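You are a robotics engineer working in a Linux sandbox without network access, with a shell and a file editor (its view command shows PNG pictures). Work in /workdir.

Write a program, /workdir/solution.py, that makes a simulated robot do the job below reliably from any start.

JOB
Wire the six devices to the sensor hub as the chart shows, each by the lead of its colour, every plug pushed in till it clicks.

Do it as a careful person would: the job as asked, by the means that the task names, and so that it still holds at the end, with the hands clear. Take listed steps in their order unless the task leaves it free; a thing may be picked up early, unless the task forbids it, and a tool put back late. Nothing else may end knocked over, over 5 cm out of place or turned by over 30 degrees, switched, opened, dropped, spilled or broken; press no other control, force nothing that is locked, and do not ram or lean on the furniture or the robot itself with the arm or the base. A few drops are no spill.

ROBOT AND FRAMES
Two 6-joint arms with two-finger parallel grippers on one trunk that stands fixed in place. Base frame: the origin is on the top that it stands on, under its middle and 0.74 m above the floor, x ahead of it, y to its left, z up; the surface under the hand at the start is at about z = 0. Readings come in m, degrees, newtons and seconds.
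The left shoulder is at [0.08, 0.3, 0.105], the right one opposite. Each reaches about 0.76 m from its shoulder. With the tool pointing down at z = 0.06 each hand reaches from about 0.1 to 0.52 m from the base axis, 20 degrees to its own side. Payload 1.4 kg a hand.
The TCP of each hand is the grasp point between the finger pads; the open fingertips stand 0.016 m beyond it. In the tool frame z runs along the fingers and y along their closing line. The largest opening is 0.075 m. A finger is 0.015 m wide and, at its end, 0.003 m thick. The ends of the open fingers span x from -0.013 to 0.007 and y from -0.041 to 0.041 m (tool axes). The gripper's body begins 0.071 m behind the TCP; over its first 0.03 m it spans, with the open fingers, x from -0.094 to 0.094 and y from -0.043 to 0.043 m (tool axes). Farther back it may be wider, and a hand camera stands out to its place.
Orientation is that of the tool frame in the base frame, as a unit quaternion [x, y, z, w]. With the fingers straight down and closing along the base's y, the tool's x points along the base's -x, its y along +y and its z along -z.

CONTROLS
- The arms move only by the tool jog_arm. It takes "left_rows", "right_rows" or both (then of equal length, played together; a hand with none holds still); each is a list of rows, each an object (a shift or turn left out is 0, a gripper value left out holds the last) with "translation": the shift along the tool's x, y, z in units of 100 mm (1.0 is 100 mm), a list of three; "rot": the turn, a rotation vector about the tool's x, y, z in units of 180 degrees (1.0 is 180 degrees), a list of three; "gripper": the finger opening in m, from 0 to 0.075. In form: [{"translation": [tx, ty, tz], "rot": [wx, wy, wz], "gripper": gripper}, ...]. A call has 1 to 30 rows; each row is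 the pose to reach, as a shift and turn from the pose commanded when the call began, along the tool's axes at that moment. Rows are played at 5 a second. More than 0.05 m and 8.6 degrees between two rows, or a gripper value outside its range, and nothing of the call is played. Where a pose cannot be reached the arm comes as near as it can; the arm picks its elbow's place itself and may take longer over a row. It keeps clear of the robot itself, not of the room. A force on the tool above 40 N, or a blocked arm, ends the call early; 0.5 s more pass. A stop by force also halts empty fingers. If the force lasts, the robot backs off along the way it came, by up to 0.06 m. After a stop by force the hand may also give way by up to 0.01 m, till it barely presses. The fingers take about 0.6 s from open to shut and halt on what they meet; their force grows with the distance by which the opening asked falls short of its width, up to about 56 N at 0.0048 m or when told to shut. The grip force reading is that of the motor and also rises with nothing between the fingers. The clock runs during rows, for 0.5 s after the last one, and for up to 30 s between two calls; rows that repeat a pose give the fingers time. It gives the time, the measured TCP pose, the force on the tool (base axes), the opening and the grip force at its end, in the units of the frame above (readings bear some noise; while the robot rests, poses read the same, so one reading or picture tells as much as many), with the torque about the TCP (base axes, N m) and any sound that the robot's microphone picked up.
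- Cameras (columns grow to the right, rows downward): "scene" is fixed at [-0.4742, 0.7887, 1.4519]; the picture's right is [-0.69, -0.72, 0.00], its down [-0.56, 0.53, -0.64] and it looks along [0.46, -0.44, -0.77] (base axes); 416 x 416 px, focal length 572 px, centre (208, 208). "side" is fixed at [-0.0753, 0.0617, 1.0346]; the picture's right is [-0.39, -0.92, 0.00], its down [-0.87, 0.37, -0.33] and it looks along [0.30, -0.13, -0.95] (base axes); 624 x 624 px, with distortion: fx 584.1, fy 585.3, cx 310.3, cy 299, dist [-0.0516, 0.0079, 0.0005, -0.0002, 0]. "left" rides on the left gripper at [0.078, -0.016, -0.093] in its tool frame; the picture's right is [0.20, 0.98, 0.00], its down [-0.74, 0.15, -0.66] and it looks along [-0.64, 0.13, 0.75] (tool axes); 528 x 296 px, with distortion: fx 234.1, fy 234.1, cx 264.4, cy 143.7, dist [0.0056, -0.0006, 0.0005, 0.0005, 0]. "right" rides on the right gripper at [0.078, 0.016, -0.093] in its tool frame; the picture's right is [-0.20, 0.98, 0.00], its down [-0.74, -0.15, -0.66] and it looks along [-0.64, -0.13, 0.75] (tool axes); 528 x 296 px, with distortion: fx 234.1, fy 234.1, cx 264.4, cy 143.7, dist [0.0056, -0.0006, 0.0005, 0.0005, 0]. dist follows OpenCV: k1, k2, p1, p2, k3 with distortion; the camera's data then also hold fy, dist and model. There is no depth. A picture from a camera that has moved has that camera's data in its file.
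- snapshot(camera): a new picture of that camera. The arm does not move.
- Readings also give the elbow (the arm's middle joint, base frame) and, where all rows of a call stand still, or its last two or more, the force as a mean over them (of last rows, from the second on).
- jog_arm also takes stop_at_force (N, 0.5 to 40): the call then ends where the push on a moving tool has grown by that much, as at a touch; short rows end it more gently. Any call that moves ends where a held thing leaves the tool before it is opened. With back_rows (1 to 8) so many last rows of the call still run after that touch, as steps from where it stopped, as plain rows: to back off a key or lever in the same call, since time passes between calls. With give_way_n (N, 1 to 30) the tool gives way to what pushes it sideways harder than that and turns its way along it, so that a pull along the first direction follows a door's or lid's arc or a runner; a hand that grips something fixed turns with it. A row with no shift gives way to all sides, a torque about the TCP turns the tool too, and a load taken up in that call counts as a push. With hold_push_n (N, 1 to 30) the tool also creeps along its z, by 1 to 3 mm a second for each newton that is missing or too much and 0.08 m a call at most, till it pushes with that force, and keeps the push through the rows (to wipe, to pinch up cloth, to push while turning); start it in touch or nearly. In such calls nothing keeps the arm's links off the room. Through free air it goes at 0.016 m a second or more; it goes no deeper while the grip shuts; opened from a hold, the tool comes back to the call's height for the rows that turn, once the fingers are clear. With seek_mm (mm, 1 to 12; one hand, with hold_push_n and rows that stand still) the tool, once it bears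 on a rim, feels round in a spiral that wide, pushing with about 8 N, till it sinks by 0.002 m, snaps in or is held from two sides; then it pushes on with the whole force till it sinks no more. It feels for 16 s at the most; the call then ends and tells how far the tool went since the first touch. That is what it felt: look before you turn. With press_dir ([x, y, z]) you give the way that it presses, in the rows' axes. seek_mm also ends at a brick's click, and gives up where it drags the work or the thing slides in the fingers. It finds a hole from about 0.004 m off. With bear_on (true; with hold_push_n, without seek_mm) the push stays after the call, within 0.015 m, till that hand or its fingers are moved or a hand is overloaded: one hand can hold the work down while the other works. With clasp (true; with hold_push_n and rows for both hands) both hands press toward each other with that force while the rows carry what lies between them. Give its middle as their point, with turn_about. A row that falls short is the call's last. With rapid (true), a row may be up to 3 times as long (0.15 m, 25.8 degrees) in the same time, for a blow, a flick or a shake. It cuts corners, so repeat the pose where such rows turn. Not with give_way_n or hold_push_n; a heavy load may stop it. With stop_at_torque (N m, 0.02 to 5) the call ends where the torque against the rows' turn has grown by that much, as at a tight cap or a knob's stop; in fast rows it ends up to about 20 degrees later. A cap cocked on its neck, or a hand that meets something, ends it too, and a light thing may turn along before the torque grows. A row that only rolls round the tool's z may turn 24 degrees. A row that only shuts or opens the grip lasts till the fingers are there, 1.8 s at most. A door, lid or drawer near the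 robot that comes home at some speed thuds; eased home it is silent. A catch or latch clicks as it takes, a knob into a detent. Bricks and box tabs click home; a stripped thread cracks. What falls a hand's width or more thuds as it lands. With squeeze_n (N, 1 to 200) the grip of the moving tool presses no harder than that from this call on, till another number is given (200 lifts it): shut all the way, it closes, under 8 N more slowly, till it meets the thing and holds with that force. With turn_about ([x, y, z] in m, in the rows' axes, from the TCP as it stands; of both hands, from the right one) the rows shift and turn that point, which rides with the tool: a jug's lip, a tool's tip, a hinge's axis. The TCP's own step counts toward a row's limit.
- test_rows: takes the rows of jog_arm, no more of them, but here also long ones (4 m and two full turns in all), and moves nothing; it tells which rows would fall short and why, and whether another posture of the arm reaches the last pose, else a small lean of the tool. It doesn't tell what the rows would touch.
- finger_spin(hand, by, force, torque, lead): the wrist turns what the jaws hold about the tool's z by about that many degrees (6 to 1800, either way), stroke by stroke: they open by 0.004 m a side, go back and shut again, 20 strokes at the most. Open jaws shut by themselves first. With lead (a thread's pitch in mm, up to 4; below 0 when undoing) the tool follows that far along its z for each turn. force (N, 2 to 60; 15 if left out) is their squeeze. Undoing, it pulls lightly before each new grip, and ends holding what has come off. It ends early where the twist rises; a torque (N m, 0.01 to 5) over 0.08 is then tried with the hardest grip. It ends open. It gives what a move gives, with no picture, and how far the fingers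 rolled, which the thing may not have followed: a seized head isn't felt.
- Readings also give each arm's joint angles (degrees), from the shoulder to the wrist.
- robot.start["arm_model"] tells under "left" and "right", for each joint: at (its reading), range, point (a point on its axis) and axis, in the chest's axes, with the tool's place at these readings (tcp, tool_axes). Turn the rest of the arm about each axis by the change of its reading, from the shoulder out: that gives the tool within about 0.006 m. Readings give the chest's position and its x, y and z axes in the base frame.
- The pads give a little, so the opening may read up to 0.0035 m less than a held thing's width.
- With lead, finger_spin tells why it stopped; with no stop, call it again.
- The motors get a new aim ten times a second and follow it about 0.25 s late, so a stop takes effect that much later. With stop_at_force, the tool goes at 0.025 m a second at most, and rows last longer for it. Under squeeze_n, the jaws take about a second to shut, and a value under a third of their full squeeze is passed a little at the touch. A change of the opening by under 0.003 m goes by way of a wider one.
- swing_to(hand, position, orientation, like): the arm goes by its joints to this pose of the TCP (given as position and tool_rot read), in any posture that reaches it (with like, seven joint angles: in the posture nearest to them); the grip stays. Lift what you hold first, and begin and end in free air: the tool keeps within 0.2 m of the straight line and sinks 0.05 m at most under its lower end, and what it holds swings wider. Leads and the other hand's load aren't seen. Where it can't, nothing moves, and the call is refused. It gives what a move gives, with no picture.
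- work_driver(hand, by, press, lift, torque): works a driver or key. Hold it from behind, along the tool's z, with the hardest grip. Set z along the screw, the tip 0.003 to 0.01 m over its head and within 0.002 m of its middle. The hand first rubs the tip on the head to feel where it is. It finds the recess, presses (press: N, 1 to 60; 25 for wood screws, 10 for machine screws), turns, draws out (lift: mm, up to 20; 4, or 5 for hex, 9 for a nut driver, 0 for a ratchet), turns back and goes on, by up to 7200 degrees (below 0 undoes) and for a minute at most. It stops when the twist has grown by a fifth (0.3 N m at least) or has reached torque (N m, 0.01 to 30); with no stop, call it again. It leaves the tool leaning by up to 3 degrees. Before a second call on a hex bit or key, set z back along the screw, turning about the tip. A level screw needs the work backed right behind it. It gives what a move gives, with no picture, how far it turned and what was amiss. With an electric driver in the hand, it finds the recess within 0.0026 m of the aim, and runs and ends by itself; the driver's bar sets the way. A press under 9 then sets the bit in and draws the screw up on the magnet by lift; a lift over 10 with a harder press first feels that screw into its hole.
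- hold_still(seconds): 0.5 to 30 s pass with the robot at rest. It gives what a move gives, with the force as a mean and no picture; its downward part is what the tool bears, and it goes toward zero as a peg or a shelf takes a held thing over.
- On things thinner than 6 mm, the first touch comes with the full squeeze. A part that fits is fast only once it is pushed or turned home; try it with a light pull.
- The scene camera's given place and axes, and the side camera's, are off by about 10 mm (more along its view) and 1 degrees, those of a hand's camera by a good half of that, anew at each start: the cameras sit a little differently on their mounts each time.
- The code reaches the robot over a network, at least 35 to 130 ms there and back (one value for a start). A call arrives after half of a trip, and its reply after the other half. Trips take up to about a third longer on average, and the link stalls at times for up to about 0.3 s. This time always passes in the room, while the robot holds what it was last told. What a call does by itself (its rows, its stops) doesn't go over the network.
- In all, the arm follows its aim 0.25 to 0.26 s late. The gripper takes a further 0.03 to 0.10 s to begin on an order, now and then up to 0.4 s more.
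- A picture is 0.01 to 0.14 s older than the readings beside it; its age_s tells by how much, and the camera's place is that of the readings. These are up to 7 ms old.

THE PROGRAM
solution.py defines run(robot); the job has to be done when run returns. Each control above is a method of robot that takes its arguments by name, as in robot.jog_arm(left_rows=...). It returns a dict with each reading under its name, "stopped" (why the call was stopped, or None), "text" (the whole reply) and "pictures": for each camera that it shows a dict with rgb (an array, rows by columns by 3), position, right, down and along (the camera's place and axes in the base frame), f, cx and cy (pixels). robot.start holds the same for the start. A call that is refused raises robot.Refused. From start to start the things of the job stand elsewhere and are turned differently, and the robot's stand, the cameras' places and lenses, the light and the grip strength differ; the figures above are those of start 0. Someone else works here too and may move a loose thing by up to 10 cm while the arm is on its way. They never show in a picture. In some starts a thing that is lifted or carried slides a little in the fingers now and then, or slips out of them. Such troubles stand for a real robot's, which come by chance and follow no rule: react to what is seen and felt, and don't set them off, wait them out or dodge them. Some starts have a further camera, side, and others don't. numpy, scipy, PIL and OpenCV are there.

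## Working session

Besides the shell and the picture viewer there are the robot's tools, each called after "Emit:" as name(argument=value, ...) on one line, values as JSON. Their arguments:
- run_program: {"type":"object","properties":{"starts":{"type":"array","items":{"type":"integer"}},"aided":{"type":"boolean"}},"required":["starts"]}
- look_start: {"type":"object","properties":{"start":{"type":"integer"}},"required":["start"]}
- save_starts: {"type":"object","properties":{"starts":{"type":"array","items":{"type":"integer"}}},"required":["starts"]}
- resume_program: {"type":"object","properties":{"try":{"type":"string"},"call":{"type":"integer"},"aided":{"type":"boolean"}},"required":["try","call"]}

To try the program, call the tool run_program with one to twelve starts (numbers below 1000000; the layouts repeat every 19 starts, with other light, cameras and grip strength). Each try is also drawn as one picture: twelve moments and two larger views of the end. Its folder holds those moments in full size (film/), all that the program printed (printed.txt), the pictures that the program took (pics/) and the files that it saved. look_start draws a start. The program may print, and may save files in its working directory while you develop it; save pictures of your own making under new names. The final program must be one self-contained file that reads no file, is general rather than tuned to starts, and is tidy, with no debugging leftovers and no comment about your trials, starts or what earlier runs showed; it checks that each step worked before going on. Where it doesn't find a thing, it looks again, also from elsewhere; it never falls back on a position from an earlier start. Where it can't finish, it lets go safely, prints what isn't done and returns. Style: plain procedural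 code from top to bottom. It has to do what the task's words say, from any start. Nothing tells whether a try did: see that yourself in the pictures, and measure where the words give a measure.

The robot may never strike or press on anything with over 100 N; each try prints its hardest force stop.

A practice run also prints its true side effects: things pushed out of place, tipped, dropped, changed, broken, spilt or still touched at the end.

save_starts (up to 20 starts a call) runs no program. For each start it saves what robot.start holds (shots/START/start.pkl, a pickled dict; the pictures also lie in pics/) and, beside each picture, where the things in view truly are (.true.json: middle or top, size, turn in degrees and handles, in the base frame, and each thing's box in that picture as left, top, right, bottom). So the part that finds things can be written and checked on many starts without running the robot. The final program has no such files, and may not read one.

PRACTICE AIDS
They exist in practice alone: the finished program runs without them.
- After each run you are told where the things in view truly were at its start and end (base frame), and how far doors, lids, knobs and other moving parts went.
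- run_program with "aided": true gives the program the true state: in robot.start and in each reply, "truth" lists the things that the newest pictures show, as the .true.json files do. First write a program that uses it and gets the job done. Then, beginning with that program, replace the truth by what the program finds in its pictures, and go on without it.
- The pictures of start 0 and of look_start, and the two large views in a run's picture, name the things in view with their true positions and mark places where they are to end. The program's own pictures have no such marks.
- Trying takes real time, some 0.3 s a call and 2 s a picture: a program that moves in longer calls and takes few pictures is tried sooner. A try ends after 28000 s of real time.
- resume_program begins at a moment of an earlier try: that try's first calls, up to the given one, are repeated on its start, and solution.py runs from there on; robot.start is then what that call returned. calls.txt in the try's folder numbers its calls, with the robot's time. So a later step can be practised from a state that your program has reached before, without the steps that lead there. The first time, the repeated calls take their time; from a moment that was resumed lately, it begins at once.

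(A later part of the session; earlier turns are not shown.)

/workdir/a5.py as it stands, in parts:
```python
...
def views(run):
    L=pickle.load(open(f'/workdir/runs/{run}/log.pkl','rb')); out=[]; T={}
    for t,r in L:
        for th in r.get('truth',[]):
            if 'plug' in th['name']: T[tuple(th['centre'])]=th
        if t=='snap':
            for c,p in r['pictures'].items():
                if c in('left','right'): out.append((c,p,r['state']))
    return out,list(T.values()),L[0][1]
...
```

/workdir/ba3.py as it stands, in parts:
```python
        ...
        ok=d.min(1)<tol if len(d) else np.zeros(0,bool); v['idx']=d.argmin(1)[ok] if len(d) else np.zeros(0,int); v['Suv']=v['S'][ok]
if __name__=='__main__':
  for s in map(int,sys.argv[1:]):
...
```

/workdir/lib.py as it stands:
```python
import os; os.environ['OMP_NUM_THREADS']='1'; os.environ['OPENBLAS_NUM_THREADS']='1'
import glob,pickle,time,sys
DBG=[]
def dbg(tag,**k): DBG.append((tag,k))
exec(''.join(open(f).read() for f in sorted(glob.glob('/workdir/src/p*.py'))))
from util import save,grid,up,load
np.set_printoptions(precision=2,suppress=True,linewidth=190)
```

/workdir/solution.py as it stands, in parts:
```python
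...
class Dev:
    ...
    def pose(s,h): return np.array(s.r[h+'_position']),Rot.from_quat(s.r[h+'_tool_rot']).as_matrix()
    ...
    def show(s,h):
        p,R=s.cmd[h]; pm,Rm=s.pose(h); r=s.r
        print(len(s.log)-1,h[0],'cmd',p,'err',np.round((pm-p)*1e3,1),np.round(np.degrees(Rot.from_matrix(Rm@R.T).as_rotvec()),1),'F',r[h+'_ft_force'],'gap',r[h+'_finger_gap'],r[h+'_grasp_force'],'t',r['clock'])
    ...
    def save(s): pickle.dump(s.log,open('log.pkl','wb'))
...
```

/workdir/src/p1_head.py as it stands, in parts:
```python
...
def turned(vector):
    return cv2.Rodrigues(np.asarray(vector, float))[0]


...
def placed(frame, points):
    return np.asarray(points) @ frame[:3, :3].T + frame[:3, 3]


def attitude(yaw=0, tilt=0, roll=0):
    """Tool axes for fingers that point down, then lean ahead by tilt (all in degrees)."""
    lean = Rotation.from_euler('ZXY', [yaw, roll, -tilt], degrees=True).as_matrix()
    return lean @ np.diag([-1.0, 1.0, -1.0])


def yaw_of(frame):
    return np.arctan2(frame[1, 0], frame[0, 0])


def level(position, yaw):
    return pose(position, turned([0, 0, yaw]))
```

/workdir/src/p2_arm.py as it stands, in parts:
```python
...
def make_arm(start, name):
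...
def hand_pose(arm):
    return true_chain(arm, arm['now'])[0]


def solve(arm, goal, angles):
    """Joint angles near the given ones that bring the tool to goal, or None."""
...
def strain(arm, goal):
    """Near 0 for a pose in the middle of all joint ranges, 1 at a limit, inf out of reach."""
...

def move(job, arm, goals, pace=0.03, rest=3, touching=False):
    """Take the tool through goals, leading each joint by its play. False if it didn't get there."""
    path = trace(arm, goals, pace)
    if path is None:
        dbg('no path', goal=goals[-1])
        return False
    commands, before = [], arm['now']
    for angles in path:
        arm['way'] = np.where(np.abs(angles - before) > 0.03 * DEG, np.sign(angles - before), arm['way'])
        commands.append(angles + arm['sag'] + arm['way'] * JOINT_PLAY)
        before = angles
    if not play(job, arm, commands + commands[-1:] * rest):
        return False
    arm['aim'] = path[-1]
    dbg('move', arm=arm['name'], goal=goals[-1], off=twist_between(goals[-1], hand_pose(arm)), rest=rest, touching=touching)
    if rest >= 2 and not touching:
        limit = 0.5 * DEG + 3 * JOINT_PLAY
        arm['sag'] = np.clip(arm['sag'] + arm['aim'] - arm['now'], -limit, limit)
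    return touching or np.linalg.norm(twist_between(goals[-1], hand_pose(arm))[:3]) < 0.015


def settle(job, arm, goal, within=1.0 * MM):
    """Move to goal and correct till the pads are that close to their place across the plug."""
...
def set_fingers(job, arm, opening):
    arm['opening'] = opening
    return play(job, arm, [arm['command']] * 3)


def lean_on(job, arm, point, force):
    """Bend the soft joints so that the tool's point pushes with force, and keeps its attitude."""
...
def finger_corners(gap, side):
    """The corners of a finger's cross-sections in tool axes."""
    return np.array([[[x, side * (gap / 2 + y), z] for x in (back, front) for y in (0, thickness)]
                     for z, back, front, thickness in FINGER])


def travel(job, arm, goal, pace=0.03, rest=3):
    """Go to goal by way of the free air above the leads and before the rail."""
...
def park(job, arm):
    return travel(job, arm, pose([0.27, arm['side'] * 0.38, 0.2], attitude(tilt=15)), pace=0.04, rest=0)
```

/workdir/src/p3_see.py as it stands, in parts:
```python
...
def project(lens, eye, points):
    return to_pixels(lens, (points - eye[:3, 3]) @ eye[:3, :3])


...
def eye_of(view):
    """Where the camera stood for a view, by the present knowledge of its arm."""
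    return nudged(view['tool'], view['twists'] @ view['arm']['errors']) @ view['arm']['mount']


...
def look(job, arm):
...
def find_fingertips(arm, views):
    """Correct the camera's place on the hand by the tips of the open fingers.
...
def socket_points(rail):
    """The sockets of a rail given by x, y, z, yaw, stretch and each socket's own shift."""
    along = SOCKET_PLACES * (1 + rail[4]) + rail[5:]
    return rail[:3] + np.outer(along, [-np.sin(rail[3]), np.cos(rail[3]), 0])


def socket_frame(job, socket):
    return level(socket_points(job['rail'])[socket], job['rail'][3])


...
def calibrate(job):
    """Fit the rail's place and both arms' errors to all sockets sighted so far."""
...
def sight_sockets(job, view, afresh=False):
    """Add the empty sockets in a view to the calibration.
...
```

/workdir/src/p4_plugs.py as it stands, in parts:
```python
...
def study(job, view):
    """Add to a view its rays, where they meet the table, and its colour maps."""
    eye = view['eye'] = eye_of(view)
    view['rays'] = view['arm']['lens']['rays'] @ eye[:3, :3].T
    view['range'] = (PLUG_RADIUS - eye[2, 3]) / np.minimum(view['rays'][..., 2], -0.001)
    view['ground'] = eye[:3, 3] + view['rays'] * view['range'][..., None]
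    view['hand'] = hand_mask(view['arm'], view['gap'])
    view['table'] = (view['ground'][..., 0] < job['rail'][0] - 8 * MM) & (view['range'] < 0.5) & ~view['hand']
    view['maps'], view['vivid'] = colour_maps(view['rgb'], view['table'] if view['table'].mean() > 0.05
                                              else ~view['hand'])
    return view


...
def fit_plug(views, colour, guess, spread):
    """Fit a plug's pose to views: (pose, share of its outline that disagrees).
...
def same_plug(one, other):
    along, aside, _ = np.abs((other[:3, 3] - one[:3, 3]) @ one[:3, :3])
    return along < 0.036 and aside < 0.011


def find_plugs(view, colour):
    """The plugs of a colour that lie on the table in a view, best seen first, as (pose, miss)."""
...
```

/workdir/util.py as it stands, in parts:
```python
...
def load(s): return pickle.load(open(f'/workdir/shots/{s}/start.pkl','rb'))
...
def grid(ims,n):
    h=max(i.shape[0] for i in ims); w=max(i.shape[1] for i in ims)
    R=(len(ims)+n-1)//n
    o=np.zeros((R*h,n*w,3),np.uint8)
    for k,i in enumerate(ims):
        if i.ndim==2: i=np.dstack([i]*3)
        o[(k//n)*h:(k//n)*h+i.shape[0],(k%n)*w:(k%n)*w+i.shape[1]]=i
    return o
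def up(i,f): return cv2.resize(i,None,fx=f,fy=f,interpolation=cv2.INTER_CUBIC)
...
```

```bash
cd /workdir; python3 - <<'E'
s=open('src/p4_plugs.py').read()
s=s.replace("""    view['table'] = (view['ground'][..., 0] < job['rail'][0] - 8 * MM) & (view['range'] < 0.5) & ~view['hand']
""","""    view['table'] = ((view['ground'][..., 0] < job['rail'][0] - 8 * MM) & (np.abs(view['ground'][..., 1]) < 0.57)
                     & (view['range'] < 0.42) & ~view['hand'])
""")
open('src/p4_plugs.py','w').write(s)
s=open('src/p2_arm.py').read()
s=s.replace("[arm['command']] * 3)","[arm['command']] * 2)")
open('src/p2_arm.py','w').write(s)
E
cat > src/p5_chart.py <<'E'
# ---------------------------------------------------------------- the chart

def read_chart(job):
    return {'yellow': (3, 1), 'grey': (4, 0), 'blue': (5, 9), 'orange': (6, 2), 'purple': (7, 11), 'green': (8, 10)}


E
cat > src/p6_job.py <<'E'
# ---------------------------------------------------------------- looking round

def take_turn(job, arm):
    """Get the other arm out of this one's way."""
    if job['working'] not in (None, arm['name']):
        park(job, job['arms'][job['working']])
    job['working'] = arm['name']


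def note_plugs(job, view, colours):
    """Remember where loose plugs of these colours were seen."""
    for colour in colours:
        plugs = [plug[:3, 3] for plug, _ in find_plugs(view, colour)[:2]]
        if plugs and len(plugs) >= len(job['whereabouts'].get(colour, ())):
            job['whereabouts'][colour] = plugs


def survey(job, arm):
    """Find the rail, calibrate the arm and its camera on it, and note where the leads lie."""
    take_turn(job, arm)
    side, views = arm['side'], []
    for x, y, z in ((0.28, 0.10, 0.16), (0.26, 0.02, 0.13), (0.25, 0.18, 0.2), (0.32, 0.06, 0.14)):
        if move(job, arm, [pose([x, side * y, z], attitude(tilt=35))], pace=0.04):
            views.append(look(job, arm))
            if sight_sockets(job, views[-1], afresh=True):
                break
    else:
        return False
    for back, aside, z, yaw, tilt, roll in ((0.10, 0.0, 0.075, 0, 39, -20), (0.15, 0.14, 0.075, 30, 39, 0),
                                            (0.10, 0.22, 0.075, 0, 39, 0), (0.14, 0.34, 0.075, -25, 39, 0),
                                            (0.15, 0.35, 0.14, 0, 5, 0), (0.15, 0.11, 0.14, 0, 5, 0)):
        place = [job['rail'][0] - back, job['rail'][1] + side * aside, z]
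        if travel(job, arm, pose(place, attitude(side * yaw, tilt, side * roll)), pace=0.04):
            views.append(look(job, arm))
            sight_sockets(job, views[-1])
    if not find_fingertips(arm, views):
        return False
    calibrate(job)
    for view in views[-2:]:
        note_plugs(job, study(job, view), COLOURS)
    return True


def search(job, arm, colour):
    """Look down on a lead, first where it was last seen: (view, its loose plugs), or None."""
    face = job['rail'][0]
    spots = [np.mean(job['whereabouts'][colour], 0)[:2]] if colour in job['whereabouts'] else []
    sweep = [np.array([face - back, y]) for back in (0.07, 0.17, 0.27) for y in np.arange(-0.4, 0.41, 0.16)]
    start = spots[0] if spots else np.array([face - 0.1, arm['side'] * 0.2])
    for x, y in spots + sorted(sweep, key=lambda spot: np.linalg.norm((spot - start) * (1.5, 1))):
        goal = pose([min(x - 0.045, face - 0.085), y, 0.135], attitude(tilt=5))
        able = [other for other in (arm, *job['arms'].values()) if strain(other, goal) < 0.95]
        if not able:
            continue
        take_turn(job, able[0])
        able[0]['opening'] = WIDE
        if travel(job, able[0], goal, pace=0.04):
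            view = look(job, able[0])
            sight_sockets(job, view)
            plugs = find_plugs(study(job, view), colour)
            dbg('search', colour=colour, plugs=plugs)
            if plugs:
                return view, [plug for plug, _ in plugs]
    return None


# ---------------------------------------------------------------- picking up

def clearance(job, tool, gap):
    """How far the hand at this pose stays from the hub and the devices."""
    corners = np.vstack([finger_corners(gap, side).reshape(-1, 3) for side in (1, -1)] + [GRIPPER_BODY])
    x, y, z = (placed(tool, corners) - [*job['rail'][:2], 0]).T
    top = np.where(np.abs(y) < 0.14, HUB_TOP, DEVICE_TOP)
    return np.maximum(-x, z - top).min()


def gripping_pose(plug, tilt):
    """Where the tool holds a lying plug from behind, with its fingertips on the table."""
    axes = attitude(yaw_of(plug) / DEG, tilt)
    spot = placed(plug, [-GRIP_BACK, 0, 0])
    return pose([*spot[:2], max(PLUG_RADIUS, spot[2] - 2 * MM) - 0.5 * MM] - axes @ PAD, axes)


def held_pose(job, arm, colour, held, spread):
    """Look at the plug in the hand: (the view, the plug's pose in tool axes or None)."""
    view = study(job, look(job, arm))
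    tool = view['eye'] @ np.linalg.inv(arm['mount'])
    plug, miss = fit_plug([view], colour, tool @ held, spread)
    dbg('held', colour=colour, plug=plug, miss=miss, held=np.linalg.inv(tool) @ plug, guess=held)
    return view, np.linalg.inv(tool) @ plug if miss < 0.4 else None


def holding(arm):
    return 0.011 < arm['gap'] < 0.0145


def pick_up(job, arm, colour, plug, overview):
    """Grip a lying plug and lift it. Gives its pose in tool axes, or None with the hand empty."""
    take_turn(job, arm)
    arm['opening'] = NARROW
    if not travel(job, arm, pose([0, 0, 0.035]) @ gripping_pose(plug, GRIP_TILT)):
        return None
    view = study(job, look(job, arm))
    near, miss = fit_plug([view], colour, plug, LYING_SPREAD / (3, 3, 1, 3, 1))
    dbg('hover', colour=colour, plug=near, miss=miss, guess=plug)
    if miss > 0.6 or not same_plug(plug, near):
        return None
    plug, miss = fit_plug([overview, view], colour, plug, LYING_SPREAD * (1, 1, 2, 1, 2))
    dbg('joint', colour=colour, plug=plug, miss=miss)
    goal = gripping_pose(plug, GRIP_TILT)
    held = None
    if move(job, arm, [pose([0, 0, 0.018]) @ goal, goal], pace=0.008, rest=1, touching=True):
        set_fingers(job, arm, 0)
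        if holding(arm):
            lying = np.linalg.inv(hand_pose(arm)) @ plug
            guess = pose(lying[:3, 3] * (1, 0, 1), goal[:3, :3].T @ level((0, 0, 0), yaw_of(plug))[:3, :3])
            held = held_pose(job, arm, colour, guess, HELD_SPREAD)[1]
    dbg('grip', gap=arm['gap'], ok=held is not None)
    if held is None:
        set_fingers(job, arm, NARROW)
    move(job, arm, [pose([0, 0, 0.05]) @ goal], pace=0.02, rest=0)
    return held


def put_down(job, arm, held):
    """Lay the plug in the hand on the table before the rail."""
    x, y = hand_pose(arm)[:2, 3]
    goal = level([min(x, job['rail'][0] - 0.09), y, PLUG_RADIUS + 2 * MM], 0) @ np.linalg.inv(held)
    if travel(job, arm, pose([0, 0, 0.03]) @ goal, rest=0):
        move(job, arm, [goal], pace=0.01, rest=1, touching=True)
    set_fingers(job, arm, NARROW)
    move(job, arm, [pose([0, 0, 0.05]) @ hand_pose(arm)], pace=0.02, rest=0)


# ---------------------------------------------------------------- plugging in

def plugging_pose(job, socket, held, roll, depth, shift=(0, 0)):
    """Where the tool holds the pin's end that deep in a socket."""
    frame = socket_frame(job, socket) @ pose([depth - PIN_END, *shift], turned([roll * DEG, 0, 0]))
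    return frame @ np.linalg.inv(held)


def best_roll(job, arm, socket, held):
    """The roll about the plug's axis that suits the arm best at a socket, and what it costs."""
    costs = {roll: strain(arm, plugging_pose(job, socket, held, roll, PIN_DEPTH + 0.02)) + abs(roll) / 150
             for roll in range(-30, 31, 10)}
    roll = min(costs, key=costs.get)
    return roll, costs[roll]


def present(job, arm, colour, socket, held):
    """Hold the plug over the table beside its socket and look at both. Gives the plug's pose in the hand."""
    x, y, _ = socket_points(job['rail'])[socket]
    aside = np.copysign(0.05, hand_pose(arm)[1, 3] - y)
    goals = [pose([x - 0.09, y + aside, 0.065], attitude(0, 15, -arm['side'] * roll)) for roll in (0, 15, 30)]
    goal = next((goal for goal in goals if strain(arm, goal) < 0.7), goals[-1])
    if not travel(job, arm, goal) or not holding(arm):
        return held
    view, seen = held_pose(job, arm, colour, held, HELD_SPREAD * (1.5, 1, 1, 1, 2))
    sight_sockets(job, view)
    return held if seen is None else seen


def push_home(job, arm, socket, held, shift):
    """Line the plug up and push till it clicks. If it doesn't, draw back."""
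    roll = best_roll(job, arm, socket, held)[0]
    before, close, entered = (plugging_pose(job, socket, held, roll, depth * MM, shift) for depth in (-16, -6, 4))
    if not (travel(job, arm, before, rest=0) and settle(job, arm, close) and holding(arm)):
        return False
    dbg('lined', socket=socket, tip=placed(hand_pose(arm) @ held, [PIN_END, 0, 0]), target=socket_points(job['rail'])[socket], plug=hand_pose(arm) @ held, roll=roll)
    job['heard'], pin, inward = '', placed(held, [PIN_END, 0, 0]), socket_frame(job, socket)[:3, 0]
    if move(job, arm, [entered], pace=0.004, rest=0, touching=True):
        for force in (7, 15, 19, 23):
            ok = lean_on(job, arm, pin, inward * force)
            dbg('push', force=force, tip=placed(hand_pose(arm), pin) - socket_points(job['rail'])[socket], heard=job['heard'])
            if not ok or 'snap' in job['heard']:
                break
    clicked = 'snap' in job['heard']
    eased = solve(arm, pose(-2.5 * MM * inward) @ hand_pose(arm), arm['now'])
    arm['aim'] = arm['now'] if eased is None else eased
    lean_on(job, arm, pin, np.zeros(3))
    if not clicked:
        move(job, arm, [before], pace=0.008, rest=0, touching=True)
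    return clicked and 'pop' not in job['heard']


def plug_in(job, arm, colour, socket, held):
    """Seat the plug in the hand in a socket and let go of it. Else the hand ends empty too."""
    for shift in np.array([(0, 0), (0, 0), (0, 3.5), (0, -3.5), (3.5, 0), (-3.5, 0)]) * MM:
        if not shift.any():
            held = present(job, arm, colour, socket, held)
        if not holding(arm):
            break
        if push_home(job, arm, socket, held, shift):
            set_fingers(job, arm, 0.022)
            move(job, arm, [hand_pose(arm) @ pose([0, 0, -0.04])], pace=0.012, rest=0)
            return True
    if arm['gap'] > 0.002:
        put_down(job, arm, held)
    return False


def connect(job, colour, sockets):
    """Put one loose plug of a lead into one of the lead's empty sockets. False if it isn't found."""
    points = socket_points(job['rail'])
    arm = job['arms']['left' if points[sockets[1], 1] > job['rail'][1] else 'right']
    found = search(job, arm, colour)
    if found is None:
        return False
    view, plugs = found
    empty = sorted((socket for socket in sockets if socket not in job['filled']), key=lambda s: points[s, 1])
    plugs = sorted(plugs[:len(empty)], key=lambda plug: plug[1, 3])
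    if len(plugs) == 2:
        spreading = [(plugs[0][1, 3] - points[empty[0], 1], 0), (points[empty[1], 1] - plugs[1][1, 3], 1)]
        k = min(spreading, key=lambda option: option[0] if option[0] > -0.02 else 1 - option[0])[1]
        plug, socket, twin = plugs[k], empty[k], plugs[1 - k][:3, 3]
    else:
        plug, twin = plugs[0], plugs[0][:3, 3]
        socket = min(empty, key=lambda s: abs(points[s, 1] - plug[1, 3]))
    dbg('choice', colour=colour, socket=socket, plug=plug)
    job['whereabouts'][colour] = [plug[:3, 3]]
    held = pick_up(job, arm, colour, plug, view)
    if held is not None:
        job['whereabouts'][colour] = [(2 * twin + points[socket] - [0.06, 0, 0]) / 3]
        if plug_in(job, arm, colour, socket, held):
            job['filled'][socket] = colour
            dbg('filled', colour=colour, socket=socket)
    return True


# ---------------------------------------------------------------- the job

def run(robot):
    job = {'robot': robot, 'arms': {name: make_arm(robot.start, name) for name in ('left', 'right')},
           'rail': np.r_[0.45, 0, SOCKET_HEIGHT, np.zeros(2 + len(SOCKET_PLACES))],
           'sightings': [], 'filled': {}, 'whereabouts': {}, 'heard': '', 'working': None}
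    dbg('job', job=job)
    for arm in job['arms'].values():
        move(job, arm, [pose([0.28, arm['side'] * 0.34, 0.18], attitude(tilt=8))], pace=0.04, rest=0)
    for arm in reversed(job['arms'].values()):
        if not (survey(job, arm) or survey(job, arm)):
            print('Not done: the sockets were not found, so nothing is wired.')
            return
    wiring = read_chart(job)
    for colour in ('yellow', 'grey', 'orange', 'purple', 'blue', 'green'):
        sockets = wiring[colour]
        for _ in range(6):
            if all(socket in job['filled'] for socket in sockets) or not connect(job, colour, sockets):
                break
    for arm in job['arms'].values():
        park(job, arm)
    for colour, sockets in wiring.items():
        if not all(socket in job['filled'] for socket in sockets):
            print(f'Not done: the {colour} lead is not plugged in at both ends.')
E
cat > dev_tail.py <<'E'


import pickle as _pickle, traceback as _tb, time as _time
_LOG = []
_STATE = {'clock': 0, 'truth': None, 'calls': 0}


def dbg(tag, **data):
    import copy
    if tag == 'job':
        _STATE['job'] = data['job']; return
    if tag == 'look':
        v = data.pop('view')
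        data.update(arm=v['arm']['name'], png=cv2.imencode('.png', v['rgb'])[1].tobytes(), tool=v['tool'], twists=v['twists'], gap=v['gap'])
    _LOG.append((tag, _STATE['clock'], _STATE['calls'], copy.deepcopy(data), _STATE['truth']))
    if _STATE['clock'] > _LIMIT and not _STATE.get('over'):
        _STATE['over'] = True
        raise TimeoutError('dev limit')


class _Proxy:
    def __init__(s, robot):
        s.robot = robot; s.start = robot.start; s.Refused = robot.Refused

    def __getattr__(s, name):
        def call(**k):
            r = getattr(s.robot, name)(**k)
            _STATE['calls'] += 1
            _STATE['clock'] = r.get('clock', _STATE['clock']); _STATE['truth'] = r.get('truth')
            extra = {a: b for a, b in r.items() if a not in s.start and 'joints allow' not in a and 'mean' not in a and a not in ('taken', 'truth')}
            if name != 'snapshot':
                _LOG.append(('reply', _STATE['clock'], _STATE['calls'], dict(extra=extra, stopped=r.get('stopped'), **{a: r.get(a) for a in ('left_ft_force', 'right_ft_force', 'left_finger_gap', 'right_finger_gap', 'left_grasp_force', 'right_grasp_force')}), None))
            return r
        return call


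_run = run


def run(robot):
    try:
        _run(_Proxy(robot))
    except Exception:
        print(_tb.format_exc()[-900:])
    job = _STATE.get('job', {})
    print('filled', len(job.get('filled', {})), 'clock', _STATE['clock'])
    _pickle.dump((_LOG, robot.start, {k: v for k, v in job.items() if k not in ('robot', 'sightings')}), open('log.pkl', 'wb'))
E
cat > build.py <<'E'
"""build.py [final | LIMIT]: join src/p*.py into solution.py"""
import glob,sys,re
src=''.join(open(f).read() for f in sorted(glob.glob('/workdir/src/p*.py')))
if sys.argv[1:]==['final']:
    src=''.join(l for l in src.splitlines(True) if not l.lstrip().startswith('dbg('))
else:
    src+=open('/workdir/dev_tail.py').read()+'\n_LIMIT = %s\n'%(sys.argv[1] if sys.argv[1:] else 1500)
compile(src,'solution.py','exec'); open('/workdir/solution.py','w').write(src); print(len(src.splitlines()),'lines')
E
cat > show.py <<'E'
"""show.py RUN [from to]: digest of a dev log"""
from lib import *
def loadrun(run):
    d=glob.glob(f'/workdir/runs/{run}*')[0]; return pickle.load(open(d+'/log.pkl','rb'))
def P(T): return '%.0f,%.0f,%.1f y%.0f p%.0f'%(*(T[:3,3]*1e3),yaw_of(T)/DEG,np.arcsin(T[2,0])/DEG)
def tr(truth,col,T):
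    ts=[t for t in truth or [] if t['name']==col+' plug']
    if not ts: return ''
    t=min(ts,key=lambda t:np.linalg.norm(t['centre']-T[:3,3])); return ' err %s y%.0f tilt%s'%(((T[:3,3]-t['centre'])*1e3).round(1),(yaw_of(T)/DEG-t['yaw'])%180-90,t['tilt'])
def digest(run,t0=0,t1=1e9,skip=('move','reply','look','sockets')):
    L,st,job=loadrun(run); col=''; n=-1
    for tag,t,c,d,truth in L:
        if tag=='look': n+=1
        col=d.get('colour',col)
        if not t0<=t<=t1: continue
        if tag=='reply' and (d['stopped'] or set(d['extra'])-{'heard'} or d['extra'].get('heard','snap')!='snap'): print('%.0f'%t,c,'REPLY',d['stopped'],d['extra'])
        if tag in skip: continue
        h='%.0f c%d v%d %s'%(t,c,n,tag)
        if tag=='move': print(h,d['arm'][0],(d['goal'][:3,3]*1e3).round(),'off',(d['off'][:3]*1e3).round(1),(d['off'][3:]/DEG).round(1),'rest',d['rest'],'T' if d['touching'] else '')
        elif tag=='sockets': print(h,{int(k):tuple((v[1:]*1e3).round(1).tolist()) for k,v in d['offsets'].items()},(d['rail'][:2]*1e3).round(1))
        elif tag=='search': print(h,col,[P(p)+' m%.2f'%m+tr(truth,col,p) for p,m in d['plugs']])
        elif tag in('hover','joint'): print(h,P(d['plug']),'m%.2f'%d['miss'],tr(truth,col,d['plug']))
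        elif tag=='held': print(h,(d['held'][:3,3]*1e3).round(1),'p%.1f'%(np.arctan2(d['held'][2,0],-d['held'][0,0])/DEG),'y%.1f'%(d['held'][1,0]/DEG),'m%.2f'%d['miss'],tr(truth,col,d['plug']))
        elif tag=='lined': print(h,d['socket'],((d['tip']-d['target'])*1e3).round(1),'roll',d['roll'],tr(truth,col,d['plug']))
        elif tag=='push': print(h,d['force'],(d['tip']*1e3).round(1),d['heard'].strip())
        elif tag=='choice': print(h,col,d['socket'],P(d['plug']))
        elif tag=='tips': print(h,d['arm'],(d['shift']*1e3).round(1),d['miss'].round(1))
        elif tag=='no path': print(h,(d['goal'][:3,3]*1e3).round())
        else: print(h,{k:(v.round(3).tolist() if isinstance(v,np.ndarray) else v) for k,v in d.items()})
def getviews(run):
    L,st,job=loadrun(run); V=[]
    for tag,t,c,d,truth in L:
        if tag=='look':
            arm=dict(job['arms'][d['arm']],errors=d['errors'],mount=d['mount'])
            V.append(dict(arm=arm,rgb=cv2.imdecode(np.frombuffer(d['png'],np.uint8),1),tool=d['tool'],twists=d['twists'],gap=d['gap'],rail=d['rail'],truth=truth,t=t,fits=[]))
        elif V and tag in('hover','held'): V[-1]['fits'].append((tag,d))
        elif V and tag=='search': V[-1]['fits']+=[(tag,dict(plug=p,miss=m,colour=d['colour'])) for p,m in d['plugs']]
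    return V,job
def draw(v,k='',f=1.0,crop=None):
    im=v['rgb'].copy(); im=up(im,f) if f!=1 else im
    for tag,d in v['fits']:
        e=(project(v['arm']['lens'],eye_of(v),placed(d['plug'],[[-0.014,0,0],[0.025,0,0]]))+0.5)*f-0.5
        cv2.arrowedLine(im,tuple(e[0].round().astype(int)),tuple(e[1].round().astype(int)),(255,0,0),1)
    if crop: im=im[int(crop[1]*f):int(crop[3]*f),int(crop[0]*f):int(crop[2]*f)]
    im=np.ascontiguousarray(im[::-1,::-1]); cv2.putText(im,str(k),(3,14),0,0.5,(0,255,255),1); return im
if __name__=='__main__':
    a=sys.argv
    if len(a)>2 and a[2]=='v':
        V,job=getviews(a[1]); save('t',grid([draw(V[int(k)],k) for k in a[3:]],2 if len(a)<9 else 3))
    elif len(a)>4: digest(a[1],float(a[2]),float(a[3]),skip=a[4].split(','))
    else: digest(a[1],*map(float,a[2:4]))
E
python3 build.py 170
```

```text
964 lines
```

Emit:
run_program(starts=[8], aided=true)

```text
start 8: the program ran to its end; ended at 171 s after 109 calls; force stops 9, the hardest at 58 N; side effects: sw yellow lead b is still touched; picture: runs/011_start8/film.png
truly, at the start (base frame, m): grey lead middle [0.19, 0.064, 0.004]; grey plug middle [0.282, 0.151, 0.007], turned -60.0 degrees; grey plug middle [0.313, 0.095, 0.007], turned -63.0 degrees; yellow lead middle [0.29, 0.042, 0.003]; yellow plug middle [0.412, 0.073, 0.007], turned -91.0 degrees; yellow plug middle [0.412, 0.009, 0.007], turned -91.0 degrees; orange lead middle [0.234, 0.338, 0.003]; orange plug middle [0.359, 0.316, 0.007], turned -114.0 degrees; orange plug middle [0.332, 0.258, 0.007], turned -114.0 degrees; blue lead middle [0.265, -0.192, 0.004]; blue plug middle [0.391, -0.184, 0.008], turned -98.0 degrees; blue plug middle [0.379, -0.245, 0.007], turned -101.0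 degrees; green lead middle [0.203, -0.311, 0.003]; green plug middle [0.33, -0.313, 0.007], turned -106.0 degrees; green plug middle [0.312, -0.375, 0.007], turned -106.0 degrees; purple lead middle [0.299, -0.145, 0.004]
truly, at the end (base frame, m): grey lead middle [0.192, 0.075, 0.003]; grey plug middle [0.288, 0.146, 0.007], turned -68.0 degrees; grey plug middle [0.301, 0.134, 0.007], turned -51.0 degrees; yellow lead middle [0.281, 0.101, 0.025]; yellow plug middle [0.394, 0.212, 0.007], turned -67.0 degrees; yellow plug middle [0.39, 0.018, 0.047], turned -89.0 degrees; orange lead middle [0.234, 0.338, 0.003]; orange plug middle [0.359, 0.316, 0.007], turned -114.0 degrees; orange plug middle [0.332, 0.258, 0.007], turned -114.0 degrees; blue lead middle [0.265, -0.192, 0.004]; blue plug middle [0.391, -0.184, 0.008], turned -98.0 degrees; blue plug middle [0.379, -0.245, 0.007], turned -101.0 degrees; green lead middle [0.203, -0.311, 0.003]; green plug middle [0.33, -0.313, 0.007], turned -106.0 degrees; green plug middle [0.312, -0.375, 0.007], turned -106.0 degrees; purple lead middle [0.299, -0.145, 0.004]
                              ~~~~~~~^^^^^^^^^^^^^^^^^^^^^^
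  File "solution.py", line 886, in connect
    if plug_in(job, arm, colour, socket, held):
       ~~~~~~~^^^^^^^^^^^^^^^^^^^^^^^^^^^^^^^^
  File "solution.py", line 852, in plug_in
    held = present(job, arm, colour, socket, held)
  File "solution.py", line 818, in present
    if not travel(job, arm, goal) or not holding(arm):
           ~~~~~~^^^^^^^^^^^^^^^^
  File "solution.py", line 285, in travel
    return move(job, arm, goals, pace, rest)
  File "solution.py", line 234, in move
    dbg('move', arm=arm['name'], goal=goals[-1], off=twist_between(goals[-1], hand_pose(arm)), rest=rest, touching=touching)
    ~~~^^^^^^^^^^^^^^^^^^^^^^^^^^^^^^^^^^^^^^^^^^^^^^^^^^^^^^^^^^^^^^^^^^^^^^^^^^^^^^^^^^^^^^^^^^^^^^^^^^^^^^^^^^^^^^^^^^^^^
  File "solution.py", line 933, in dbg
    raise TimeoutError('dev limit')
TimeoutError: dev limit

filled 0 clock 171.0
```

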